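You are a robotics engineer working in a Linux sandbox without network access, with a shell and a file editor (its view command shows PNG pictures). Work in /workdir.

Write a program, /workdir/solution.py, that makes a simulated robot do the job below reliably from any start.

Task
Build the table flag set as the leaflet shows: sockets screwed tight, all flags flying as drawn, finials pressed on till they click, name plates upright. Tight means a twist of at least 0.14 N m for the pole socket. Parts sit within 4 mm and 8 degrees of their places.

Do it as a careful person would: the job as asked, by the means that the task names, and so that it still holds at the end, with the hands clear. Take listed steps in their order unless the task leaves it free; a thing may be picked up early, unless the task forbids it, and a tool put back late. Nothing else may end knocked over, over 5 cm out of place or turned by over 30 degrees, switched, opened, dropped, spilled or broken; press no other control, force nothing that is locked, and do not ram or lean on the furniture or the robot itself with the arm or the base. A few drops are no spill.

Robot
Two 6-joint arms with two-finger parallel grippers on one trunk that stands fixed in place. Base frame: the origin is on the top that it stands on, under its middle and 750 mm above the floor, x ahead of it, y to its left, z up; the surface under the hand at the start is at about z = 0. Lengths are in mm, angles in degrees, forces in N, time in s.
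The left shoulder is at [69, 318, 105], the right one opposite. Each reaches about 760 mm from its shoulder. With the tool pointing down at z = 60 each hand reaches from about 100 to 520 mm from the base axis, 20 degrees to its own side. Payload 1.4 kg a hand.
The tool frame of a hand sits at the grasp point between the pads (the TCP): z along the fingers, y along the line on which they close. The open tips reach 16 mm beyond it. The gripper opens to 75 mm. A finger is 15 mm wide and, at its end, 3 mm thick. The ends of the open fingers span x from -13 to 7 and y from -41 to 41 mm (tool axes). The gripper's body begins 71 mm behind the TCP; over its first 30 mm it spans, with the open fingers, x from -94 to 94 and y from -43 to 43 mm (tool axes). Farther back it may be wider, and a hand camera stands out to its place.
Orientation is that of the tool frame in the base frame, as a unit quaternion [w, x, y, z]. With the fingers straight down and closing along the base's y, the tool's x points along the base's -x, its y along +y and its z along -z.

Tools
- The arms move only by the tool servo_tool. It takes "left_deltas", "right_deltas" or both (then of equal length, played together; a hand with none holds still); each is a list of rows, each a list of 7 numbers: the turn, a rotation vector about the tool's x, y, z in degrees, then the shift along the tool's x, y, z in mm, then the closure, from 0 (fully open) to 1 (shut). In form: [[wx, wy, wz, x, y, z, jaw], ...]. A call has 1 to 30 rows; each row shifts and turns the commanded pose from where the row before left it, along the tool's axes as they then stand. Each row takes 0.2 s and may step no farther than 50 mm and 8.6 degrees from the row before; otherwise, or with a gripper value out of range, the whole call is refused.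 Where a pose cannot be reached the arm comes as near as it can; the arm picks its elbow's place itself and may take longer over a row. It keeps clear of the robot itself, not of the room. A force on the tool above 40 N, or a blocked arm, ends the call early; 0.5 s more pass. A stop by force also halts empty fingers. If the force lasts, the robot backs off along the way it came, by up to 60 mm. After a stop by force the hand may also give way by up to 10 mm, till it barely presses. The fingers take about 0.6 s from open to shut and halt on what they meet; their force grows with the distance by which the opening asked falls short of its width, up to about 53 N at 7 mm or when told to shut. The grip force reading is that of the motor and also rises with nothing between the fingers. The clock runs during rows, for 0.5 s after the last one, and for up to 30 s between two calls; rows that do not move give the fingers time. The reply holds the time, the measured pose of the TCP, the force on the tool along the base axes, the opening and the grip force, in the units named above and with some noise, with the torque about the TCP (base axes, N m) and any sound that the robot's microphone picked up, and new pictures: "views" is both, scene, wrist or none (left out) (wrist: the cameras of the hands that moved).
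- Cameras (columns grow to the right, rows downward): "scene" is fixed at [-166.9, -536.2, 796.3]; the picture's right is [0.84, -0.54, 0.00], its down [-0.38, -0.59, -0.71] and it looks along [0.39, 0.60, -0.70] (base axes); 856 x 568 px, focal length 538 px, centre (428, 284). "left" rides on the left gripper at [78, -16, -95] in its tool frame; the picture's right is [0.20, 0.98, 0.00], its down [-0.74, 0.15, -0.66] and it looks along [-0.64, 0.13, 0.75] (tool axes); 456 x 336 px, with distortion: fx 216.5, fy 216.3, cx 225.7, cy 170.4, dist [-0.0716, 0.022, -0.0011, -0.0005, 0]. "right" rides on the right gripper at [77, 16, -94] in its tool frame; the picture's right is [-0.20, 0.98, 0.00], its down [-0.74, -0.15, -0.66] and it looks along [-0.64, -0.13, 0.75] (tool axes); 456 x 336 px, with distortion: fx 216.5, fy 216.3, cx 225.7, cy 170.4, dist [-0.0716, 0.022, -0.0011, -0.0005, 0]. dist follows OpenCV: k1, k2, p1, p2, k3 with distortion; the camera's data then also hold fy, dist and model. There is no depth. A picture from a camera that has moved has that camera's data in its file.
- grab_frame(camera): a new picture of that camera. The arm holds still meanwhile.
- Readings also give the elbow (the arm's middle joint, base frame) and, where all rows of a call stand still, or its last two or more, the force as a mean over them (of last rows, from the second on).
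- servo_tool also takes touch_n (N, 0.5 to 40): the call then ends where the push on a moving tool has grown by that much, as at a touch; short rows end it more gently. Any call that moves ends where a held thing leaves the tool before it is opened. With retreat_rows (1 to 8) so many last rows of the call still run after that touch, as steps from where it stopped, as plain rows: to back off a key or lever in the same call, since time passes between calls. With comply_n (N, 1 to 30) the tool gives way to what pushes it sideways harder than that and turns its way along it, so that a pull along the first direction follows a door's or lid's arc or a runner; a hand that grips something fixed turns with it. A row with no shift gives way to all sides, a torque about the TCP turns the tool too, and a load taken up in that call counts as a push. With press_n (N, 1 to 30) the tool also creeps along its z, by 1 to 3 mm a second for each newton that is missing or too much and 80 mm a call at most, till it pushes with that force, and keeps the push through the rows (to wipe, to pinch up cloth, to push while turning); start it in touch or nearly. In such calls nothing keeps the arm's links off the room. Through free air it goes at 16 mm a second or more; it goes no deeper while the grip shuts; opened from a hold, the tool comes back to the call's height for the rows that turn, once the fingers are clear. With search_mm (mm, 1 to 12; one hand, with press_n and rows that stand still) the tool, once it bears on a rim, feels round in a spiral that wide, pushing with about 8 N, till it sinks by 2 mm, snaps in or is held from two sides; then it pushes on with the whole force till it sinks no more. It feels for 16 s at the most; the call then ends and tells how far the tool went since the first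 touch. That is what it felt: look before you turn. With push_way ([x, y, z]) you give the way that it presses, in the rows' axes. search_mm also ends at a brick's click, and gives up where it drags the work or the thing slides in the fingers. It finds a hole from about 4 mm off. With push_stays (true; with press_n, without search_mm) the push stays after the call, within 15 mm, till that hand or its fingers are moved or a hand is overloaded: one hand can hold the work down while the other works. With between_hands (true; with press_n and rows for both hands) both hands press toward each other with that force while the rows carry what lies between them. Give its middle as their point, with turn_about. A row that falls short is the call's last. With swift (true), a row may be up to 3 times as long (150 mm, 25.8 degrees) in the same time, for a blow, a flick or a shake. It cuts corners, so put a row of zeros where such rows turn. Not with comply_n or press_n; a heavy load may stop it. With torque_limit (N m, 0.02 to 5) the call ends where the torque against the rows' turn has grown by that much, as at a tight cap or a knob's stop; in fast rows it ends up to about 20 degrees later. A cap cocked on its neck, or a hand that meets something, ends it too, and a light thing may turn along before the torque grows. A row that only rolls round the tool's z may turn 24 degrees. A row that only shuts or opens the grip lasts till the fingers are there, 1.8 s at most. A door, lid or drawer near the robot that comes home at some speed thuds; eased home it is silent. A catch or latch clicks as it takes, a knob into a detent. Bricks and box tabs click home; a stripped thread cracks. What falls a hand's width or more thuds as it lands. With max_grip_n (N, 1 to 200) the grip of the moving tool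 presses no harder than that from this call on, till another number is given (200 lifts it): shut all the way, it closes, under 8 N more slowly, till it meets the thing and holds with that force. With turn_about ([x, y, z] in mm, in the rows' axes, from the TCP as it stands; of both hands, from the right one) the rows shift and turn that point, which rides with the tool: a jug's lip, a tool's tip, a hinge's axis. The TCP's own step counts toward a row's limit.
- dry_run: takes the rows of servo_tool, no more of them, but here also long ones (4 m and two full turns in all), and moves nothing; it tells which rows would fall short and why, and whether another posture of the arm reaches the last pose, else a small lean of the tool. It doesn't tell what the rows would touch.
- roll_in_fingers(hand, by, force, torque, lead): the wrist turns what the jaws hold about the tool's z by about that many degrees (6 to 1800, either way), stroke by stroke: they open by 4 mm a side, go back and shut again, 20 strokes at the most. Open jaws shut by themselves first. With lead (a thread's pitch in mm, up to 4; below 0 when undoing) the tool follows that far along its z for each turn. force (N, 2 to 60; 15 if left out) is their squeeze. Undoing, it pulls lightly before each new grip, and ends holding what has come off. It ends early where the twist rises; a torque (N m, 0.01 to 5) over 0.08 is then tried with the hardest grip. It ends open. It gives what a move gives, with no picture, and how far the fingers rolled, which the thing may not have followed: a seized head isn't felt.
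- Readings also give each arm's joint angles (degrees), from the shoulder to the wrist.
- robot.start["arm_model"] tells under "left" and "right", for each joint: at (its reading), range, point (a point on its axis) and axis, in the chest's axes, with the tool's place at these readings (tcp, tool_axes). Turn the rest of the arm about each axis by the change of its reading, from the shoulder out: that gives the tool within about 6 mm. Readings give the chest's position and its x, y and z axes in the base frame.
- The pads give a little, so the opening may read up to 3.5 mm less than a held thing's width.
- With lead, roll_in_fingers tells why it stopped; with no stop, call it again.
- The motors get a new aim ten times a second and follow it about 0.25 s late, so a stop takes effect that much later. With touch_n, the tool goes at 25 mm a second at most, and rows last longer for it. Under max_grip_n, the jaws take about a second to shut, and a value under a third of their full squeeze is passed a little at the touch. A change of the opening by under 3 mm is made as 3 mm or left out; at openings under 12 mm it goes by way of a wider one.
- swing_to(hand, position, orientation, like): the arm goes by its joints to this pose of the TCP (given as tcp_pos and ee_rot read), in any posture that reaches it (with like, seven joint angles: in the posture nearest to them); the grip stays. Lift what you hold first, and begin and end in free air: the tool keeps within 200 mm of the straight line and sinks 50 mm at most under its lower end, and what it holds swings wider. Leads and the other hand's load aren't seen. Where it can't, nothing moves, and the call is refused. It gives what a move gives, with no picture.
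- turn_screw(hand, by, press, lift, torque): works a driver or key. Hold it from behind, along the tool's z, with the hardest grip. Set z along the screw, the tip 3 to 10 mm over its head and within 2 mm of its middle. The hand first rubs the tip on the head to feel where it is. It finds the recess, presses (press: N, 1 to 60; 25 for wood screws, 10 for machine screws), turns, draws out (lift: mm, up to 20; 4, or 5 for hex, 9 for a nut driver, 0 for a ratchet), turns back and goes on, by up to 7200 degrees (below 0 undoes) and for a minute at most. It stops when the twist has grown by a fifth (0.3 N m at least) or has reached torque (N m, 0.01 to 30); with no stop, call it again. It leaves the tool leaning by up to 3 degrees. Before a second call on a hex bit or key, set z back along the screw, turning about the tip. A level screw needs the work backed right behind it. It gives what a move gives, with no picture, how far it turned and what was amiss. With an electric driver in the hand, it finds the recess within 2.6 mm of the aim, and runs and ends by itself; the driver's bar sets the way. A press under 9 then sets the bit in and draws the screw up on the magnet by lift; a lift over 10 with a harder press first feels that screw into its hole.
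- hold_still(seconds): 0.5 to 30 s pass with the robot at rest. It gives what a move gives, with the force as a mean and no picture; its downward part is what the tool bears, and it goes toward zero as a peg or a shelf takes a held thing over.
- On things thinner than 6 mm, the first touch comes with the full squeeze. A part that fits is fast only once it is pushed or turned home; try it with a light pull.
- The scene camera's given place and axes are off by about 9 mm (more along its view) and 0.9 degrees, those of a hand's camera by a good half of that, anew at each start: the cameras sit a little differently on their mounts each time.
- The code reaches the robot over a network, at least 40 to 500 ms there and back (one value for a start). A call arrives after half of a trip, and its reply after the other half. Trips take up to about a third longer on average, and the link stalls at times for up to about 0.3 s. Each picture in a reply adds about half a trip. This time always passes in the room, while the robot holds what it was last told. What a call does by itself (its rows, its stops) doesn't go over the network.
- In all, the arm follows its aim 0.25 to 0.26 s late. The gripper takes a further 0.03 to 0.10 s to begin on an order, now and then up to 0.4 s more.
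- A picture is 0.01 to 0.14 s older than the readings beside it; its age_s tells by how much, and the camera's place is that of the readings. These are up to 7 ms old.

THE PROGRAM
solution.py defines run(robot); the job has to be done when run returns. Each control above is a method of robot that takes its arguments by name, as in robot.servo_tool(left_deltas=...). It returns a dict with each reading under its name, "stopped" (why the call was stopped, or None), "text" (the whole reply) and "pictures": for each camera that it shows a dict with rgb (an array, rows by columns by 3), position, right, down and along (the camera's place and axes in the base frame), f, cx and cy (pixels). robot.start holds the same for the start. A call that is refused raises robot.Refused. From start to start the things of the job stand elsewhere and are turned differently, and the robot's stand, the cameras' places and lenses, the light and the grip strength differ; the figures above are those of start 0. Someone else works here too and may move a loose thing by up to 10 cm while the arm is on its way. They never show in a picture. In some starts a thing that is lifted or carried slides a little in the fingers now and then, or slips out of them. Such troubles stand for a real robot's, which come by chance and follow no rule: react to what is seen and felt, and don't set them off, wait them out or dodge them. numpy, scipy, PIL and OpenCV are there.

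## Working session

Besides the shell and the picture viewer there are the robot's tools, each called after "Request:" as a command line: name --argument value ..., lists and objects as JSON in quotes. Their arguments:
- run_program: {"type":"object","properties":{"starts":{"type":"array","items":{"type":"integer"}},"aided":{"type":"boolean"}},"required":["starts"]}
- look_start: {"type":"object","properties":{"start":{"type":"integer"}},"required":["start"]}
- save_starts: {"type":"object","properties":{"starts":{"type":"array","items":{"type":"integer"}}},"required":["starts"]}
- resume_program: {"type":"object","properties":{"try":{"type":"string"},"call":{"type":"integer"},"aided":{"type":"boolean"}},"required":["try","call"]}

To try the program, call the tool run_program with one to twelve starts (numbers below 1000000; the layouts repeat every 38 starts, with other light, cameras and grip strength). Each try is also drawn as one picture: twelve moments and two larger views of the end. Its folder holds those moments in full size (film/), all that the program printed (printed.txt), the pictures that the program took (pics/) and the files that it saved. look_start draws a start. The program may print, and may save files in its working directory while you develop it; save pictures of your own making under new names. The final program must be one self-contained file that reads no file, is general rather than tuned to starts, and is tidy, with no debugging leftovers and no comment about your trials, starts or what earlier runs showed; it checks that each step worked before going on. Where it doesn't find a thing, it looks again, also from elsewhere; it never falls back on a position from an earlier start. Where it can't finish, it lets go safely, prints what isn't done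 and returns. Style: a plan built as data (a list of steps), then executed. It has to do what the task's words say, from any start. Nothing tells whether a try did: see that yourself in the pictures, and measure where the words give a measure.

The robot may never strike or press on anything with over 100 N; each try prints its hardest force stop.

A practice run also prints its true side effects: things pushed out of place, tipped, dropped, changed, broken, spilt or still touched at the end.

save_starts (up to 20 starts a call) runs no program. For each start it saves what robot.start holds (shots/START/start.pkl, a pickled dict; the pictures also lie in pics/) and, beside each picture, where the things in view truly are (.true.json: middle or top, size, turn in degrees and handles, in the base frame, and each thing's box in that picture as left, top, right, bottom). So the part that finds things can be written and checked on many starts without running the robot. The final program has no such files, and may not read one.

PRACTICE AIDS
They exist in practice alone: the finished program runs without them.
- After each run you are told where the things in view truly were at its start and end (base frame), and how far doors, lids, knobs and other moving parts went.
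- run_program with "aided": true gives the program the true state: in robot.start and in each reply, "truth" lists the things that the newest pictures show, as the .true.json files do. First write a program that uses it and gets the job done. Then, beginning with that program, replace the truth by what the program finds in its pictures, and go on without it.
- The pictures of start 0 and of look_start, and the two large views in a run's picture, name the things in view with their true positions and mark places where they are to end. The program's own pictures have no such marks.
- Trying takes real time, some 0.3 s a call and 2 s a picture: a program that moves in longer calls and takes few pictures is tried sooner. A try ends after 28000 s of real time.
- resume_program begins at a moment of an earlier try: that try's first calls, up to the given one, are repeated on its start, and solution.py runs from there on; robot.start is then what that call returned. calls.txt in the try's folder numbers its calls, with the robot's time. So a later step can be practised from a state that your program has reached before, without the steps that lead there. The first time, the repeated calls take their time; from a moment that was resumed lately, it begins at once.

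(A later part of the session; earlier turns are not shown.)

```bash
cd /workdir && cat src/l_handling.py
```

```text
# ---------------------------------------------------------------- finding a part again

def look_round(cell, point, distance, count, views=(), **options):
    """The given views of a point and so many more, each from another side."""
    views = list(views)
    for _ in range(count):
        views.append(cell.look_at(point, distance, apart_from=views, **options))
    return views


def alike(one, other, kind):
    """Whether two poses of a kind of thing are about the same."""
    axis = [kind.middle, kind.middle + (0, 0, 15), kind.middle + (15 * (kind.size[X] > kind.size[Y] + 1), 0, 0)]
    return length(carry(one, axis) - carry(other, axis)).max() < 6


def carrier(cell, thing):
    """The board that a thing stands or lies on, if any."""
    feet = carry(thing.pose, thing.kind.corners)
    return next((board for board in cell.all(POLE_BOARD, FLAG_BOARD) if board is not thing and board.distance(feet).min() < 3), None)


def in_rack(cell, plate, views):
    """A name plate fitted as it may stand in its rack, level or with one end up on the rim; then set upright, as the pads will set it."""
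    level, others = cell.all(FLAG_BOARD)[0].pose @ shift(*RACKS[PLATES.index(plate.kind)], BOARD_TOP), cell.others(plate)
    stances = [(0, 0), *itertools.product((-6, 6), (-7, 0, 7))]
    fits = [fit_thing(plate.kind, level @ shift(z=0.78 * abs(dip)) @ turn(Y, dip) @ turn(X, leaning), views, others, (3, 3, 0.3, 0.3, 0.3, 2))
            for dip, leaning in stances]
    best, (_, leaning) = max(zip(fits, stances), key=lambda choice: np.nan_to_num(choice[0].support) + 0.12 * (choice[0] is fits[0]))
    best.pose = best.pose @ shift(z=10) @ turn(X, -leaning) @ shift(z=-10)
    return best


def locate(cell, thing):
    """Finds a thing afresh from near, and gives the views. If it is not where it was, the hands look ever farther round."""
    kind, others, board = thing.kind, cell.others(thing), carrier(cell, thing)
    for _ in range(3):
        spot, views, reach = thing.middle(), [], 10 + 0.4 * kind.size.max()
        for count in (2, 1, 1):
            views = look_round(cell, spot, 150 + 0.4 * kind.size.max(), count, views, skip=[thing])
            known = in_rack(cell, thing, views) if kind in PLATES and board and board.kind is FLAG_BOARD else None
            if known is None or lean(thing.pose) > 30 and not known.support > 0.8:
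                known = fit_thing(kind, thing.pose, views, others)
            racked = kind in (POLE, *PLATES) and known.support > 0.6
            found = [known] + ([] if racked else search(kind, views, spot - reach, spot + reach, others))
            if not any(seen.support > 0.75 for seen in found):
                found += second_opinions(max(found, key=Thing.merit), views, others)
            best = max(found, key=lambda seen: seen.merit() + 0.06 * (seen is known))
            print(f"    {kind.name} scores {best.score:.2f} {best.support:.2f} (known {known.score:.2f} {known.support:.2f}), {length(best.middle() - spot):.1f} mm from where it was, lean {lean(best.pose):.0f}")
            if best.score < 0.2 or best.support > 0.7 and (len(views) > 2 or best.score > SURE and alike(best.pose, thing.pose, kind)):
                break
        board_moved = board and not known.support > 0.75 and not in_place(cell, board, views, spot)
        needed = 0.8 if kind is POLE and lean(best.pose) > 45 and not alike(best.pose, thing.pose, kind) else 0.6
        if (best.score > 0.6 * SURE and kind.colours or best.support > needed) and length(best.middle() - spot) < 2 * reach and not board_moved:
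            reversed_pole = kind is POLE and best.pose[:3, Z] @ thing.pose[:3, Z] < -0.5
            thing.pose, thing.score = best.pose @ (END_FOR_END if reversed_pole else np.eye(4)), best.score
            thing.has_lain |= 45 < lean(thing.pose) < 135
            if kind is FLAGS[0]:
                thing.pose = stars_up(thing, [view.without(cell.all(*FLAGS[1:])) for view in views])
            if kind in PLATES and lean(thing.pose) > 30:
                thing.pose = lettering_up(thing, views)
            return views
        print(f"the {kind.name} is not where it was")
        if board_moved or board and not kind.colours:
            find_again(cell, board)
            board = None
            continue
        cell.views = look_round(cell, spot, 290, 2)
        found = search(kind, cell.views + views, spot - 170, spot + 170, others)
        if not found or found[0].score < 0.6 * SURE:
            cell.things = others
            try:
                found = find_for_sure(cell, kind, 1, *TABLE)
            finally:
                cell.things = others + [thing]
        thing.pose, cell.views = found[0].pose, []
    raise Trouble(f"the {kind.name} doesn't show clearly")


def move_along(cell, stand, to):
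    """Sets the base or a board to a new pose, with all that is on it."""
    change = twist(untwist(to @ inverse(stand.pose)))
    load = cell.mounted.values() if stand is cell.base else [thing for thing in cell.loose(*PARTS) if carrier(cell, thing) is stand]
    for thing in (stand, *load):
        thing.pose = change @ thing.pose


def find_again(cell, stand):
    """Looks for the base or a board that has been moved; a board is taken to have turned the least that its outline allows."""
    known = stand.pose
    try:
        locate(cell, stand)
    finally:
        found, stand.pose = stand.pose, known
    half_turn = 180 * (stand is not cell.base and abs(wrap(heading(found) - heading(known))) > 90)
    move_along(cell, stand, found @ turn(Z, half_turn))


def sight_stand(cell, stand, views, point):
    """The base or a board as the views show it near a point."""
    def fitted(aside):
        return fit_thing(stand.kind, shift(*stand.pose[:2, 3]) @ turn(Z, heading(stand.pose)) @ shift(*aside), views, cell.others(stand),
                         (3, 3, 0.8, 0.15, 0.15, 0.6), (6, 4, 3, 2), carry(inverse(stand.pose), [point])[0])

    seen = fitted((0, 0))
    if seen.support < 0.75:
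        other = max(map(fitted, ((-7, 0), (7, 0), (-15, 0), (15, 0), (0, -7), (0, 7))), key=lambda seen: np.nan_to_num(seen.support))
        seen = other if other.support > seen.support + 0.1 else seen
    print(f"    {stand.kind.name} seen {seen.score:.2f} {seen.support:.2f}", carry(seen.pose @ inverse(stand.pose), [point])[0] - point, offset(seen.pose, stand.pose)[3:])
    return seen


def in_place(cell, stand, views, point):
    seen = sight_stand(cell, stand, views, point)
    return seen.support > 0.5 and length(carry(seen.pose @ inverse(stand.pose), [point])[0] - point) < 6


def confirm(cell, thing, view, views):
    """Checks in a new view that a thing is still where the older views showed it, and refines its pose."""
    slack, others = (1.5, 1.5, 1.5, 3, 3, 3), cell.others(thing)
    seen = fit_thing(thing.kind, thing.pose, [view], others, slack, (4, 3, 2))
    before = thing.pose
    if seen.support < (0.3 if cell.troubles else 0.42) and seen.score < 0.8 * min(thing.score, SURE):
        raise Trouble(f"the {thing.kind.name} has moved ({seen.score:.2f} {seen.support:.2f})")
    thing.pose = fit_thing(thing.kind, thing.pose, [view, *views], others, slack, (3, 2, 2)).pose
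    print(f"    confirmed {seen.score:.2f} {seen.support:.2f}", offset(thing.pose, before))


# ---------------------------------------------------------------- taking and setting down

def gripping(arm):
    return max(arm.grips.width - (4.5 if arm.grips.width > 6 else 2.6), 0.25) < arm.width < arm.grips.width + 2.5


def check_grip(arm):
    """Looks how the held thing sits between the pads, and gives the picture."""
    view, thing = arm.look().moved(np.eye(4), 0.05), arm.held
    if arm.width < min(arm.grips.width / 5, 1.5):
        for fallen in arm.load():
            fallen.pose = shift(z=12 - fallen.middle()[Z]) @ fallen.pose
        arm.held = None
        raise Trouble(f"the {thing.kind.name} is not between the fingers")
    if thing.kind is not POLE and not arm.riders:  # the camera looks along a pole, and can't tell how it leans
        fit_grasp(arm, [view])
    return view


def likely_turns(kind, start, views, angles):
    """The two turns of a pose about its own z, well apart, that go best with the colours in the views."""
    poses = start @ turn(Z, angles)
    scores = agreement(kind, poses, views)
    return [poses[scores.argmax()], poses[np.where(np.abs(wrap(angles - angles[scores.argmax()])) > 14, scores, -9).argmax()]]


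def fit_grasp(arm, views):
    """Sets the held thing to where the views show it, and tells how well they do."""
    kind, before, rolls = arm.held.kind, inverse(arm.grasp), arm.grips.rolls
    frame = turn(Y, -np.degrees(np.arctan2(before[X, Z], before[Z, Z])))  # y along the closing line, z along the part
    pivot = carry(arm.grasp, [(-2, 0, 7)])[0] * (not rolls, not rolls, 1)
    views = [view.moved(frame @ inverse(arm.tool), view.sway) for view in views]

    def fitted(start, prior, loose=1.0, aside=np.zeros(6)):
        slack = np.array((1.2 * loose, 0.4, 1.2 * loose, 1, 2.5 * loose, 5 if rolls else 1))
        start = nudge(start @ shift(*pivot), aside) @ shift(*-pivot)
        return fit_outline(kind.drawn, start, views, slack, reaches=(4, 3, 2, 2), prior=prior, pivot=pivot)

    starts = [frame @ before]
    if rolls:
        starts += likely_turns(kind, starts[0], views, np.arange(-60, 61, 3))
    prior = frame @ inverse(arm.taken)
    fits = [fitted(start, prior @ turn(Z, rolls * heading(inverse(prior) @ start))) for start in starts]
    best = max(fits, key=lambda fit: fit.support * ramp(fit.count, 0, fits[0].count + 1) + 0.03 * (fit is fits[0]))
    start = best.pose
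    if best.support < 0.75:
        slides = np.concatenate([np.column_stack(grid((-4, 0, 4), [0], (-8, -4, 0, 4, 8), [0], (-10, 0, 10), [0])),
                                 np.column_stack(grid((-3, 3), [0], (-3, 3), [0], range(30, 331, 25) if kind in (SOCKET, FINIAL) else (-28, 28), [0]))])
        slid = max((fitted(start, None, 2, slide) for slide in slides), key=lambda fit: fit.support * min(fit.count / max(best.count, 1), 1))
        if slid.support > best.support + 0.12:
            print(f"the {kind.name} has slid in the fingers ({best.support:.2f})")
            best, arm.taken = slid, inverse(slid.pose) @ frame
    print(f"    in hand: width {arm.width:.1f} support {best.support:.2f} n {best.count}", offset(best.pose @ shift(*pivot), frame @ before @ shift(*pivot)), best.spread)
    arm.grasp = twist(untwist(inverse(best.pose) @ frame))
    arm.held.pose = arm.tool @ inverse(arm.grasp)
    return best.support


def side_views(cell, arm, earlier):
    """Pictures of the held part's foot from the other hand, placed by where they show this hand.

    One is enough if the last of the earlier views looks at the foot from the side, too."""
    part, views = arm.held, []
    foot, hand = part.pose[:3, 3], gripper_pieces(arm.tool, arm.width)
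    solids = [Solid(carry(T, solid.corners), solid.colour) for solid, T in hand + [(solid, part.pose) for solid in part.kind.drawn]]
    slanting = earlier[-1].shows([foot - 10 * UP]) > 0.5 and unit(earlier[-1].camera[:3, 3] - foot)[Z] < 0.8
    cell.busy = arm
    try:
        for _ in range(3):
            view = cell.look_at(foot, 165, skip=[part], square_to=foot - (earlier + views)[-1].camera[:3, 3], elevation=25)
            fit = fit_outline(solids, best_shift(solids, np.eye(4), [view], 10), [view], (3, 3, 3, 0.05, 0.05, 0.05), reaches=(4, 3, 2), pivot=foot)
            print(f"    side view {fit.support:.2f} n {fit.count}", fit.pose[:3, 3], "way", unit(view.camera[:3, 3] - foot))
            views += [view.moved(inverse(fit.pose), 0.4).behind(arm)] * (fit.support > 0.4)
            if len(views) + slanting >= 2:
                break
    except Trouble as trouble:
        print(trouble)
    try:
        cell.park(cell.other(arm))
    finally:
        cell.busy = None
    return views


def close_on(arm, thing, grips, grasp):
    """Shuts the fingers on a thing that lies about as planned between them; the pads bring it into their middle."""
    arm.set_opening(0, max_grip_n=grips.force)
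    arm.grips = grips
    if not gripping(arm):
        width = arm.width
        arm.set_opening(grips.opening)
        raise Trouble(f"the fingers missed the {thing.kind.name} and shut to {width:.0f} mm")
    arm.held, arm.riders, arm.grasp = thing, {}, grasp @ twist(untwist(inverse(thing.pose @ grasp) @ arm.tool) * (1, 0, 1, 0, 1, 0))
    arm.taken = arm.grasp


def let_go(arm):
    arm.held = None
    arm.set_opening(arm.grips.opening)


def withdraw(arm, by=APPROACH):
    """Draws the hand back along its fingers, as far as its joints allow."""
    tools = arm.tool @ shift(z=np.linspace(0, -by, 9))
    arm.glide(tools[np.cumprod(arm.leeway(arm.solve(tools[1:])) > 0).sum()], 8)


def take_hold(arm, thing, move):
    """Goes the last stretch to a thing, and shuts the fingers on it."""
    tool = thing.pose @ move.grasp
    arm.glide(tool @ shift(z=-19), 8)
    arm.line_up(tool @ shift(z=-10), tool[:3, Z], 1.1)
    arm.glide(tool @ shift(z=move.grips.press), 4)
    print("    pick miss", offset(arm.tool, tool))
    if length(offset(arm.tool, tool)[3:]) > 2.2 or length(offset(arm.tool, tool)[:3]) > 9:
        raise Trouble(f"the hand doesn't get square to the {thing.kind.name}")
    close_on(arm, thing, move.grips, move.grasp)


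def pick(cell, thing, move, views, rise):
    """Takes a thing and lifts it; if its board comes up with it, both are set back."""
    arm, board = move.arm, carrier(cell, thing)
    thing.missed += (thing.pose @ move.grasp,)
    cell.go(arm, arm.solve(thing.pose @ move.grasp @ shift(z=-APPROACH)), move.grips.opening)
    view = arm.look()
    confirm(cell, thing, view, views)
    before = board and sight_stand(cell, board, [view], thing.middle())
    take_hold(arm, thing, move)
    taken = arm.tool
    arm.glide(shift(z=rise) @ taken, 8)
    view = check_grip(arm)
    if before and before.support > 0.6:
        after = sight_stand(cell, board, [view], taken[:3, 3])
        if after.support < 0.6 * before.support:
            arm.glide(taken, 4)
            let_go(arm)
            cell.lost.add(board)
            raise Trouble(f"the {thing.kind.name} sticks in its {board.kind.name}")
        dragged = after.pose @ inverse(before.pose)
        if after.support > 0.6 and length((dragged @ taken - taken)[:2, 3]) > 3.5:
            move_along(cell, board, dragged @ board.pose)
    thing.missed = thing.missed[:-1]


def set_down(cell, move, rise):
    arm = move.arm
    cell.go(arm, arm.solve(shift(z=rise) @ move.goal @ arm.grasp))
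    check_grip(arm)
    tool = move.goal @ arm.grasp
    arm.glide(shift(z=14) @ tool, 8)
    arm.line_up(shift(z=5) @ tool, -UP, 1.5, 2)
    arm.glide(tool, 3)
    print("    set down miss", offset(arm.tool, tool))
    thing = arm.held
    let_go(arm)
    thing.pose = move.resting
    withdraw(arm)


# ---------------------------------------------------------------- pushing with a fingertip
< truncated lines 291-305 >
... = faces[:, :3, X], faces[:, :3, Y]
    reach = np.where(dipped[..., None] > 0, tips[..., :3] @ ahead.T + dipped[..., None], -np.inf).max(1) + 0.6
    middle = np.average(tips[..., :3], 1, np.broadcast_to(dipped[..., None], tips[..., :3].shape)) @ along.T
    return pose(postures[:, None, :3, :3], faces[:, :3, 3] - middle[..., None] * along - reach[..., None] * ahead + sunk[:, None, None] * UP)


def best_poke(space, paths, most):
    """The cost and the posture of the best of these paths of the tool; only the so many that are easiest to reach are looked at."""
    costs = (180 - lean(paths[:, 0])) / 25 + reach_costs(space.arm, paths.reshape(-1, 4, 4), POKE_RISE).reshape(paths.shape[:2]).max(1)
    paths, costs = cheap_first(paths, costs, most)
    for tools in np.swapaxes(paths, 0, 1):
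        free = np.isfinite(costs)
        costs[free] += room_costs(space, tools[free], POKE_RISE) / paths.shape[1]
    return (costs.min(), pose(paths[costs.argmin(), 0, :3, :3])) if len(costs) else (np.inf, None)


def poke(arm, tools):
    """Comes down to the first pose of a path, pushes along it, and leaves upward."""
    arm.glide(tools[0], 6)
    arm.follow(arm.postures(tools[1:]))
    print("    pushed", offset(arm.tool, tools[-1]))
    arm.glide(shift(*(6 * unit(tools[-2, :3, 3] - tools[-1, :3, 3]) + 2 * UP)) @ arm.tool, 4)
    arm.glide(shift(z=POKE_RISE) @ arm.tool, 8)
    withdraw(arm, 22)


def best_shove(cell, errand):
    """An arm, a path of its tool and the way that a lying thing then goes, for a push to where it is easier to take."""
    thing, others, choices = errand.thing, cell.others(errand.thing), []
    body = carry(thing.pose, thing.kind.solids[0].corners)
    middle, top, height = body.mean(0), body[:, Z].max(), np.ptp(body[:, Z])
    points = np.pad(np.concatenate([thing.kind.corners, thing.kind.balls[:, :3]]), ((0, 0), (0, 1)))
    for face in turn(Z, np.arange(0, 360, 20)):
        way = face[:3, Y]
        slides = pose(position=np.outer(np.linspace(0, SHOVE, 8), way))
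        gaps = gap_to_things(moved_balls(shift(z=3) @ slides @ thing.pose, points), others)
        if gaps.min() < min(gaps[0], 1) - 0.7:
            continue
        behind, found = ((middle - body) @ way).max(), []
        faces = shift(*middle[:2], top) @ face @ shift(y=np.array([-behind - 4, SHOVE - height / 2]))
        for dip, arm in itertools.product((height - 3.5, height - 7, height - 10.5), cell.free_arms()):
            if dip > 1.5 and not any(np.isfinite(cost) for cost, *_ in found if dip < height - 4):
                paths = touching_poses(faces, POKES, dip)
                tips = moved_balls(paths, SHUT_FINGERS)
                paths = paths[(gap_to_things(tips, others).min(1) > 1.5) & (gap_to_things(tips[:, 0], [thing]) > 1)]
                found.append((*best_poke(cell.space(arm, work_hand(arm, 0), [thing]), paths, 300), dip, arm) if len(paths) else (np.inf,))
        cost, *best = min(found, key=lambda choice: choice[0], default=(np.inf,))
        if np.isfinite(cost):
            posture, dip, arm = best
            shoved = Thing(thing.kind, slides[-1] @ thing.pose)
            room = min(other.distance(shoved.middle()[None] + 20 * UP)[0] for other in others if other.kind not in (SOCKET, FINIAL))
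            cost += min([14] + [costs.min() for *_, costs in holds(cell, errand, shoved)]) - min(room, 70) / 12 + (height - dip) / 4 + cell.rng.random()
            first, last = touching_poses(faces, posture[None], dip)[0]
            choices.append((cost, arm, nudge(first, offset(last, first) * np.r_[0, eased(14)][:, None]), slides[-1]))
            print("      shove", heading(face, Y), cost, arm.name, dip, room)
    return min(choices, key=lambda choice: choice[0])[1:] if choices else None


def shove(cell, errand, views):
    """Pushes a thing that no hand gets round to where there is more room; tells whether a finger got to it."""
    thing, choice = errand.thing, best_shove(cell, errand)
    if not choice:
        return False
    (arm, tools, slide), before = choice, thing.middle()
    print("    shove", arm.name, before, slide[:3, 3], 180 - lean(tools[0]))
    cell.go(arm, arm.postures(shift(z=POKE_RISE) @ tools[0]), 0)
    confirm(cell, thing, arm.look(), views)
    tools = shift(*thing.middle() - before) @ tools
    arm.line_up(shift(z=14) @ tools[0], -UP, 1.5, 2)
    thing.pose, thing.missed = slide @ thing.pose, ()
    poke(arm, tools)
    return True


# ---------------------------------------------------------------- getting a part into the right grip

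@dataclass
class Errand:
    """A thing that is to get to a goal.

    move(arm, grips, grasps, costs) gives the cheapest Move there, or None. rests are the ways to leave the thing
    on the table between two grips, from the last to the first: its pose, and the leans at which it may be let go."""
    thing: Thing
    grips: tuple
    rise: float
    move: callable
    rests: tuple = ()


LIFT, LOW_LIFT = 35.0, 20.0
LYING_LEANS = (0, -11, 10, -22, 20)


def holds(cell, errand, thing):
    """The ways in which the thing is held or could be taken, as (arm, grips, grasps, costs)."""
    arm = cell.holder(thing)
    if arm:
        return [(arm, arm.grips, arm.grasp[None], np.zeros(1))]
    rise = errand.rise if thing is errand.thing else LIFT
    options = [(arm, grips, *pick_options(cell, arm, thing, grips, rise, [errand.thing])) for arm in cell.arms for grips in errand.grips]
    return [option for option in options if len(option[2])]


def free_spots(cell, thing):
    """Places on the bare table for a thing, far apart, those with most room and nearest to the base first."""
    room = np.min([other.distance(cell.bare + 5 * UP) for other in cell.others(thing)], 0) - min(thing.kind.size.max() / 2, 50)
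    worth = np.minimum(room, 55) - 0.06 * length(cell.bare - cell.base.middle()) - 0.12 * np.abs(cell.bare[:, X] - 290)
    worth[room < 10] = -np.inf
    while np.isfinite(worth.max()):
        spot = cell.bare[worth.argmax()]
        worth[length(cell.bare - spot) < 70] = -np.inf
        yield spot


def resting_moves(cell, thing, options, rest, leans, drop=0.5):
    """Moves that leave a thing on the table in a certain way, at one free spot after the other."""
    is_round = abs(thing.kind.size[X] - thing.kind.size[Y]) < 1
    upright = is_round and lean(rest) < 10
    spins = np.arange(0, 360, 15) if is_round and not upright and cell.holder(thing) else [0]
    riders = cell.holder(thing).riders if cell.holder(thing) else {}
    corners = np.concatenate([thing.kind.corners] + [carry(at, rider.kind.corners) for rider, at in riders.items()])
    for spot in itertools.islice(free_spots(cell, thing), 8):
        for yaws in np.split(np.arange(0, 360, 15), 1 if upright else 4):
            yaw, tilt, spin = grid(yaws, leans, spins)
            goals = shift(*spot) @ turn(Z, yaw) @ turn(Y, tilt) @ rest @ turn(Z, spin)
            goals[:, 2, 3] += drop - carry(goals, corners)[..., 2].min(1)
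            free = gap_to_things(moved_balls(shift(z=12) @ goals, thing.kind.balls), cell.others(thing)) > 9
            move = cheapest(cheapest_move(cell, arm, thing, grips, grasps, costs, goals[free], (tilt[free] / 12) ** 2, LIFT)
                            for arm, grips, grasps, costs in options)
            if move:
                move.resting = shift(*spot) @ turn(Z, yaw[np.abs(goals - move.goal).sum((1, 2)).argmin()]) @ rest
                yield move


def next_move(cell, errand, thing, stops):
    """The first move of a cheap way to the goal with at most so many stops on the table, at the cost of the whole way."""
    options = holds(cell, errand, thing)
    found = [cheapest(errand.move(*option) for option in options)]
    for later, (rest, leans) in enumerate(errand.rests[:stops] if options else ()):
        if any(found):
            break
        for move in itertools.islice(resting_moves(cell, errand.thing, options, rest, leans), 8):
            onward = next_move(cell, errand, Thing(thing.kind, move.resting), later)
            if onward:
                move.cost += onward.cost + 3
                found.append(move)
            if len(found) > (3 if thing is errand.thing else 1):
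                break
    return cheapest(found)


def easiest(cell, errands):
    """Of the errands for parts that are all alike, the one whose part is in hand, or else the one that costs least."""
    def cost(errand):
        move = next_move(cell, errand, errand.thing, len(errand.rests))
        return (move.cost if move else 50) + 6 * errand.thing.tries

    errands = [errand for errand in errands if cell.holder(errand.thing)] or errands
    return min(errands, key=cost) if len(errands) > 1 else errands[0]


def any_grip(arm, grips, grasps, costs):
    """The move of an errand that has no goal but to get the thing into a hand."""
    return Move(costs.min(), arm, grips, grasps[costs.argmin()], np.eye(4)) if len(costs) else None


def best_meeting(cell, giver, errand, away):
    """A posture in which an arm holds out a thing that it carries, and the other arm's move with it, which begins with a shift away."""
    thing, taker, count, found = errand.thing, cell.other(giver), 4000, []
    carried, tools = giver.load()[thing], pose(Rotation.random(count, cell.rng).as_matrix())
    tools[:, :3, 3] = cell.rng.uniform((200, -60, 140), (380, 60, 280), (count, 3)) - tools[:, :3, :3] @ carry(carried, [thing.kind.middle])[0]
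    tools, costs = cheap_first(tools, reach_costs(giver, tools, 0) + 2 * giver.side * tools[:, Y, Z] + 2 * cell.rng.random(count), 300)
    for some in (tools, tools @ carried @ shift(*-np.array(away)) @ inverse(carried)):
        costs[~(giver.leeway(giver.solve(some)) > 2) | (cell.space(giver).clearance(np.nan_to_num(giver.solve(some))) < 20)] = np.inf
    for tool, cost in zip(*cheap_first(tools, costs, 80)):
        for grips in errand.grips:
            space = cell.space(taker, gripper_balls(taker.side, grips.opening), [thing], giver.solve(tool))
            takes = tool @ carried @ np.array([grips.tools, shift(*away) @ grips.tools])
            free, costs = cheap_first(np.arange(len(grips.tools)), grips.costs + reach_costs(taker, takes[0], 0) + reach_costs(taker, takes[1], 0), 100)
            for some in takes:
                free, costs = cheap_first(free, costs + room_costs(space, some[free], 0), 100)
            move = errand.move(taker, grips, grips.tools[free], cost + costs)
            found += [(giver.solve(tool), move)] * bool(move)
        if len(found) > 20:
            break
    if not found:
        raise Trouble(f"both hands don't get to the {thing.kind.name}")
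    return min(found, key=lambda meeting: meeting[1].cost)


def meet(cell, giver, errand, away=(0, 0, 0)):
    """Has the other hand grip a thing that one hand carries; that one is then busy holding it still."""
    thing, (posture, move) = errand.thing, best_meeting(cell, giver, errand, away)
    print("    meet", giver.name, move.cost, move.grips.width, move.grasp[:3, 3])
    cell.go(giver, posture)
    check_grip(giver)
    cell.busy, taker = giver, move.arm
    views = [cell.look_at(thing.middle(), 190, skip=[thing], along=thing.pose[:3, Y] if giver.riders else None, elevation=35)]
    views.append(cell.look_at(thing.middle(), 190, skip=[thing], apart_from=views, elevation=35))
    cell.go(taker, taker.postures(thing.pose @ move.grasp @ shift(z=-APPROACH)), move.grips.opening)
    views = [view.behind(giver) for view in views + [taker.look()]]
    seen = max((fit_thing(thing.kind, start, views, cell.others(thing), (5, 5, 5, 4, 4, 4))
                for start in (thing.pose, best_shift(thing.kind.drawn, thing.pose, views, 14))), key=lambda seen: seen.score)
    print(f"    offered {seen.score:.2f} {seen.support:.2f}", offset(seen.pose, thing.pose))
    if seen.support > 0.5:
        thing.pose = seen.pose
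    elif not giver.riders:
        raise Trouble(f"the {thing.kind.name} is not where the {giver.name} hand holds it out")
    take_hold(taker, thing, move)


def hand_over(cell, giver):
    """Of two hands that grip the same load, has the busy one let go and leave."""
    let_go(giver)
    withdraw(giver, 50)
    cell.busy = cell.other(giver)
    cell.park(giver)
    cell.busy = None
    check_grip(cell.other(giver))


def ready_pose(cell, thing):
    """The pose for which grips on a thing are planned: a round part is squared up, and a plate on the base tipped away from the flags."""
    if thing.kind in PLATES and lean(thing.pose) < 25 and cell.base.distance(thing.pose[None, :3, 3])[0] < 5:
        return thing.pose @ turn(X, 5 * np.sign(thing.pose[:3, X] @ cell.base.pose[:3, X]) - np.degrees(thing.pose[Z, Y]))
    return squared_up(thing.pose) if thing.kind in (SOCKET, FINIAL, POLE) else thing.pose


def fetch(cell, kind, errand_for, k):
    """Gets a part of a kind into a hand, if need be by way of the table, so that it can go to place k; gives that move."""
    for arm in cell.arms:
        if arm.held is not None and arm.held.kind is not kind:
            put_away(cell, arm)
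    errand = easiest(cell, [errand_for(cell, thing, k) for thing in cell.loose(kind)])
    thing = errand.thing
    thing.tries += 1
    helps = 0
    for _ in range(12):
        holder = cell.holder(thing)
        if not holder:
            views = locate(cell, thing)
            thing.pose = ready_pose(cell, thing)
        move = next_move(cell, errand, thing, len(errand.rests))
        if (not move or len(thing.missed) > 1) and not holder and helps < 5 and (kind in (SOCKET, FINIAL) or lean(thing.pose) > 45):
            helps += 1
            if shove(cell, errand, views) or lay_down_pole(cell, thing):
                continue
        if not move:
            raise Trouble(f"no way is found to move the {kind.name}")
        print(f"    move: {move.arm.name} cost {move.cost:.1f} w {move.grips.width} grasp at", move.grasp[:3, 3], f"tilt {180 - lean(move.grasp):.0f} goal", move.goal[:3, 3], f"lean {lean(move.goal):.0f}")
        if not holder:
            pick(cell, thing, move, views, errand.rise)
        elif move.resting is None:
            return move
        else:
            set_down(cell, move, LIFT)
    raise Trouble(f"the {kind.name} can't be got into a fit grip")


def put_away(cell, arm):
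    """Leaves what a hand holds on the table: in a way in which it rests, or else as it hangs from the fingers."""
    kind, options = arm.held.kind, [(arm, arm.grips, arm.grasp[None], np.zeros(1))]
    hanging = shift(z=10) @ pose((turn(Y, np.array([120, 240, 150, 210, 180])) @ inverse(arm.grasp))[:, :3, :3]) @ shift(*-kind.middle)
    for drop, rest in (*itertools.product((0.5, 5, 12), kind.rests[:0:-1] if kind is POLE else kind.rests[::-1]), *itertools.product((2, 15, 35), hanging)):
        for move in resting_moves(cell, arm.held, options, rest, LYING_LEANS, drop):
            return set_down(cell, move, LIFT)
    raise Trouble(f"there is no place to leave the {kind.name}")
```

```bash
cd /workdir && cat src/j_moves.py && cat x3.py && cat x8.py && cat t130.py
```

```text
# ---------------------------------------------------------------- choosing how to hold and move a part

APPROACH = 40.0  # the straight last stretch to a grip, along the fingers
NEEDED = 4.0  # the least room for the hand at its work; the fingertips may come nearer


class Grips:
    """The ways to hold a kind of part: the tool's poses in the part's frame, and what each costs.

    In the given frame, the pads meet the part at (x, 0, height), depth beyond the TCP, and the tool leans by tilt
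    from z toward a heading. The fingers are sent press farther, till they touch what the part lies on; a part that
    rolls may turn round its z as they shut."""

    def __init__(self, kind, width, opening, force, cost, xs, heights, headings, tilts, depths, frame=np.eye(4), press=0.0, rolls=False):
        self.kind, self.width, self.opening, self.force, self.press, self.rolls = kind, width, opening, force, press, rolls
        x, height, tilt, depth = grid(xs, heights, tilts, depths)
        self.tools, self.costs, free = np.zeros((0, 4, 4)), np.zeros(0), None
        for towards in headings:
            tools = frame @ shift(x, 0, height) @ turn(Z, towards) @ turn(Y, 180 - tilt) @ shift(0.3 * (TIP - depth), 0, -depth)
            if free is None or abs(kind.size[X] - kind.size[Y]) > 1:
                free = self.fitting(tools)
            self.tools = np.concatenate([self.tools, tools[free]])
            self.costs = np.concatenate([self.costs, (cost(x, height, tilt, depth) + np.zeros(len(x)))[free]])

    def fitting(self, tools):
        """At which of the tool poses nothing but the pads meets the part."""
        part, free = Thing(self.kind, np.eye(4)), np.ones(len(tools), bool)
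        for gap, back in ((self.width, 0), (self.opening, 0), (self.opening, 12), (self.opening, 30)):
            balls = moved_balls(tools[free] @ shift(z=-back), gripper_balls(1, gap))
            room = part.distance(balls[..., :3].reshape(-1, 3)).reshape(balls.shape[:2]) - balls[..., 3]
            free[free] = (room.min(1) > -0.45) & (room[:, 2 * len(FINGER_BALLS):].min(1) > 5)
        return free

    def priced(self, costs):
        """The same grips at other costs."""
        grips = copy.copy(self)
        grips.costs = costs
        return grips


def both_ways(angles):
    return np.outer((1, -1), angles).ravel()


def overhang(tilt, depth):
    """How far a fingertip reaches past the middle of a rod that crosses the pad at that tilt and depth."""
    return (TIP - depth) * np.abs(np.sin(np.radians(tilt))) + 5.7 * np.abs(np.cos(np.radians(tilt)))


@dataclass
class Move:
    cost: float
    arm: Arm
    grips: Grips
    grasp: np.ndarray
    goal: np.ndarray
    resting: np.ndarray = None  # how the thing will lie, if the goal is only a stop on the table


def work_hand(arm, opening):
    """The gripper's balls as it opens for a grip, shrunk toward the tips by what these may come nearer."""
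    balls = gripper_balls(arm.side, opening)
    balls[:, 3] -= np.interp(balls[:, 2], (-30, 5), (0, NEEDED - 0.3))
    return balls


def reach_costs(arm, tools, rise):
    """What it costs to come near the joints' limits at these tool poses, on the way in and above them."""
    postures = arm.solve(np.array([tools, tools @ shift(z=-APPROACH), shift(z=rise) @ tools]))
    leeway, elbow = arm.leeway(postures).min(0), np.nan_to_num(postures[..., 2]).min(0)
    return np.where((leeway > 2.5) & (elbow > 37), 2 * ramp(leeway, 16, 2) ** 2 + 5 * ramp(elbow, 70, 37) ** 2, np.inf)


def push_costs(arm, tools, force):
    """What it costs in the wrist's strain to push down with a force at these tool poses."""
    postures = np.nan_to_num(arm.solve(tools))
    strain = arm.push_offset(postures, force)
    return np.where(arm.leeway(postures + strain) > 0, (np.abs(strain).max(-1) / 20) ** 2, np.inf)


def room_costs(space, tools, rise):
    """What it costs to come near the things round about at these tool poses, on the way in and above them."""
    costs = np.zeros(len(tools))
    for T in (tools, tools @ shift(z=-APPROACH / 2), tools @ shift(z=-APPROACH), shift(z=rise / 2) @ tools, shift(z=rise) @ tools):
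        alive = np.flatnonzero(np.isfinite(costs))
        if len(alive):
            room = space.clearance(np.nan_to_num(space.arm.solve(T[alive])))
            costs[alive] = np.maximum(costs[alive], np.where(room > 1.5, 3 * ramp(room, 16, NEEDED) ** 2 + 6 * ramp(room, NEEDED, 1.5), np.inf))
    return costs


def above_table(tools, hand):
    return (tools[:, 2, :3] @ hand[:, :3].T + tools[:, 2, 3:] - hand[:, 3]).min(1) > NEEDED - 1


def likeness_to(tools, earlier):
    """For each pose of the tool, to how many of some earlier ones it comes near."""
    return sum(np.exp(-length(tools[:, :3, 3] - tool[:3, 3]) / 40 - length(tools[:, :3, Z] - tool[:3, Z]) / 0.5) for tool in earlier)


def pick_options(cell, arm, thing, grips, rise, skip=()):
    """The grips, cheapest first, by which an arm can take a thing and lift it by rise, with their costs."""
    sunk = -gap_to_things(moved_balls(thing.pose, np.pad(thing.kind.corners, ((0, 0), (0, 1)))), cell.all(POLE_BOARD, FLAG_BOARD, LEADS))
    tools, hand = shift(z=np.clip(sunk, 0, 3)) @ thing.pose @ grips.tools, work_hand(arm, grips.opening)
    alive = np.flatnonzero((np.abs(tools[:, 2, Y]) < 0.55) & (tools[:, 2, Z] < 0.2) & above_table(tools, hand))
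    costs = grips.costs[alive] + reach_costs(arm, tools[alive], rise) + 8 * tools[alive, 2, Y] ** 2
    costs += 7 * likeness_to(tools[alive], thing.missed)
    alive, costs = cheap_first(alive, costs, 900)
    alive, costs = cheap_first(alive, costs + room_costs(cell.space(arm, hand, [thing, *skip]), tools[alive], rise), 400)
    return grips.tools[alive], costs


def cheapest_move(cell, arm, thing, grips, grasps, costs, goals, goal_costs, rise, skip=(), force=0):
    """The best pair of one of the grasps and one of the goals, where the thing comes down from rise above it."""
    if not len(grasps) or not len(goals):
        return None
    goal, grasp = grid(np.arange(len(goals)), np.arange(len(grasps)))
    totals = costs[grasp] + (goal_costs + np.zeros(len(goals)))[goal]
    order, space, best = np.argsort(totals, kind="stable"), cell.space(arm, work_hand(arm, grips.opening), [thing, *skip]), None
    for pairs in np.array_split(order, len(order) // 3000 + 1):
        if best is not None and totals[pairs[0]] > best.cost - 0.3:
            break
        pairs = pairs[above_table(goals[goal[pairs]] @ grasps[grasp[pairs]], space.hand)]
        tools = goals[goal[pairs]] @ grasps[grasp[pairs]]
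        sums = totals[pairs] + reach_costs(arm, tools, rise) + (push_costs(arm, tools, force) if force else 0) + 4 * likeness_to(tools, thing.failed)
        pairs, sums = cheap_first(pairs, sums, 600)
        for first in range(0, len(pairs), 100):
            if best is not None and sums[first] > best.cost - 0.3:
                break
            batch = pairs[first:first + 100]
            tools = goals[goal[batch]] @ grasps[grasp[batch]]
            full = sums[first:first + 100] + room_costs(space, tools, rise)
            if force:
                strained = arm.solve(tools) + arm.push_offset(arm.solve(tools), force)
                full[space.gaps(strained)[:, 1] < 0] = np.inf
            if full.min() < (np.inf if best is None else best.cost):
                best = Move(full.min(), arm, grips, grasps[grasp[batch[full.argmin()]]], goals[goal[batch[full.argmin()]]])
    return best


def cheapest(moves):
    return min((move for move in moves if move is not None), key=lambda move: move.cost, default=None)


def all_round(at, step=15):
    """A pose, turned to every heading about its own z."""
    return at @ turn(Z, np.arange(0, 360, step))


def squared_up(T):
    """The pose of a round part, turned about its own z till its y is level and its x points down."""
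    return T @ turn(Z, np.degrees(np.arctan2(-T[2, Y], -T[2, X])))
_attempt=attempt
STATE=[]; LAST_STAGE=99
class Abort(BaseException): pass
CAP_CLOCK,CAP_TROUBLES=4800,14
def attempt(robot,text,action,*a):
    cell=CELL[0]; steps=STATE[0]; step=next((s for s in steps if s.text==text),None)
    if step:
        if cell.robot.n: checkpoint(cell,0,text,[(s.text,s.troubles,s.done) for s in steps])
        if cell.robot.last['clock']-STATE[1]>CAP_CLOCK or sum(s.troubles for s in steps)-STATE[2]>=CAP_TROUBLES: raise Abort
        print('##',text,step.troubles)
    def f(*a):
        try: action(*a)
        except Trouble: print('TROUBLE at call',cell.robot.n,[l for l in cell.robot.last['text'].split('\n') if l.startswith(('heard','stop'))]); raise
        except Exception: print('TROUBLE CRASH'); traceback.print_exc(file=sys.stdout); raise Trouble('crash')
        finally: sys.stdout.flush()
    return _attempt(robot,text,f,*a)
def run(robot):
    real=sys.stdout; sys.stdout=open('out.txt','w')
    cell,i,state=begin(robot); steps=make_plan()
    for t,n,d in state or ():
        for s in steps:
            if s.text==t: s.troubles,s.done=n,d
    STATE.extend([steps,robot.start['clock'],sum(s.troubles for s in steps)])
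    steps[:]=[s for s in steps if s.stage<=LAST_STAGE]
    try: carry_out(cell,steps); print('##','end'); clear_hands(cell)
    except Abort: print('## aborted')
    left=open_steps(cell,steps); print('the flag set is built' if not left else 'not done')
    finish(cell); sys.stdout.close(); sys.stdout=real
    print(len(left),'left;',sum(s.troubles for s in steps),'troubles')
# prying experiment on the tangle layouts
def wedged_area(poses, other):
    cloth, relative = np.column_stack(grid(np.arange(8, 91, 2), [0], np.arange(3, 58, 2))), inverse(other.pose) @ poses
    return 4 * sum((FLAGS[0].solids[0].distance(carry(T, cloth)) < 0).sum(-1) for T in (relative, inverse(relative)))

def best_pry(cell, one, two):
    sleeves = [obstacle("sleeve", flag.kind.solids[:1], flag.pose) for flag in (one, two)]
    rest = [t for t in cell.others() if t.distance(one.middle()[None])[0] < 200]
    found, steps = [], np.arange(0, 42)
    for h1, h2, aside in itertools.product((6, 18, 30, 42, 54), (0, 10, 20, 30, 40, 50, 60), (0, -8, 8)):
        p, q = one.at(0, 0, h1), two.at(0, 0, h2)
        way = unit((q - p) * (1, 1, 0)); yaw = np.degrees(np.arctan2(-way[X], way[Y]))
        for tilt in (0, 14, -14, 28, -28):
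            tool = shift(*(p + q)[:2] / 2, 45) @ turn(Z, yaw) @ shift(aside) @ turn(Y, 180 + tilt) @ shift(z=-TIP)
            sunk = shift(z=-np.arange(0, 45, 0.5)) @ tool
            tips = SHUT_FINGERS[SHUT_FINGERS[:, Z] > -15]
            tool = sunk[max(np.cumprod(gap_to_things(moved_balls(sunk, tips), rest) > 0.5).sum() - 1, 0)]
            reach, square = [], []
            for sign, sleeve in zip((-1, 1), sleeves):
                balls = moved_balls(tool @ shift(y=sign * steps), tips[sign * tips[:, Y] > 0])
                gaps = (sleeve.distance(balls[..., :3].reshape(-1, 3)).reshape(balls.shape[:2]) - balls[..., 3]).min(1)
                k = np.argmax(gaps < 0)
                if k < 2 or gap_to_things(balls[:k - 1], rest).min() < -0.7: break
                reach.append(k); square.append(gaps[k - 1] - gaps[k])
            if len(reach) < 2 or min(square) < 0.75: continue
            stroke = 74 - sum(reach)
            left = wedged_area(pose(position=np.outer((0.5, 1), stroke * way)) @ two.pose, one).mean()
            cost = left / 40 + 25 * (2 - sum(square)) - stroke / 5 + abs(tilt) / 14
            found.append((cost, tool @ shift(y=(reach[1] - reach[0]) / 2), sum(reach), stroke, square))
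    choices = []
    for cost, tool, gap, stroke, square in sorted(found, key=lambda f: f[0])[:60]:
        for arm, flip in itertools.product(cell.free_arms(), (0, 180)):
            t = (tool @ turn(Z, flip))[None]
            extra = reach_costs(arm, t, POKE_RISE)[0]
            if np.isfinite(extra):
                extra += max(room_costs(cell.space(arm, work_hand(arm, w), cell.all(*FLAGS)), t, POKE_RISE)[0] for w in (max(gap - 16, 0), gap))
            if np.isfinite(extra): choices.append((cost + extra, arm, t[0], gap, stroke, square))
    return min(choices, key=lambda c: c[0], default=None)

def pry_experiment(cell):
    flags = cell.all(*FLAGS)
    for count in range(4):
        for flag in flags:
            if stuck_to(flag, flags, -3) or count: locate(cell, flag)
        pairs = [(a, b) for a, b in itertools.combinations(flags, 2) if stuck_to(a, [b], 1)]
        print('EXP areas', [(a.kind.name, b.kind.name, wedged_area(a.pose, b)) for a, b in pairs], 'call', cell.robot.n)
        best = min(filter(None, (best_pry(cell, a, b) for a, b in pairs[count % max(len(pairs), 1):][:1])), key=lambda c: c[0], default=None)
        if not best: print('EXP no pry'); return
        cost, arm, tool, gap, stroke, square = best
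        print('EXP pry', cost, arm.name, gap, stroke, square, 180 - lean(tool))
        cell.go(arm, arm.postures(shift(z=POKE_RISE) @ tool), max(gap - 16, 0)); arm.look()
        arm.line_up(shift(z=14) @ tool, -UP, 1.5, 2); arm.glide(shift(z=-2) @ tool, 4); push(arm, 5)
        print('EXP down', offset(arm.tool, tool), arm.force); arm.look()
        for w in (gap + 2, gap + 5, gap + 8, 75, 75, 75, 75, 75):
            arm.opening = min(w, 75); arm.drive([arm.aim] * (4 if w < 75 else 25), max_grip_n=200)
            print(f'EXP open {w} width {arm.width} grip {arm.reply[arm.name + "_grasp_force"]}', offset(arm.tool, tool), arm.force, arm.reply['stopped'], arm.heard)
        arm.look()
        for k in range(3):
            arm.drive(np.concatenate([arm.aim + 1.5 * SHAKE] * 4))
            print(f'EXP shaken width {arm.width}', offset(arm.tool, tool), arm.force)
        arm.look(); arm.set_opening(max(arm.width - 14, 0)); arm.glide(shift(z=POKE_RISE + 10) @ arm.tool, 8); arm.look()
N=int(os.getcwd().split('start')[-1]) if 'start' in os.getcwd() else 0
if N % 38 in (18,22,36):
    LAST_STAGE=2; untangle_flags=pry_experiment; CAP_TROUBLES=2
from t119 import *
for run,ck in (('044_start56',63),('044_start60',69),('044_start74',121)):
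    go(run,ck,untangle_flags,show=('move','TROU','tug','meet','offered','set down','scores','not '))
```

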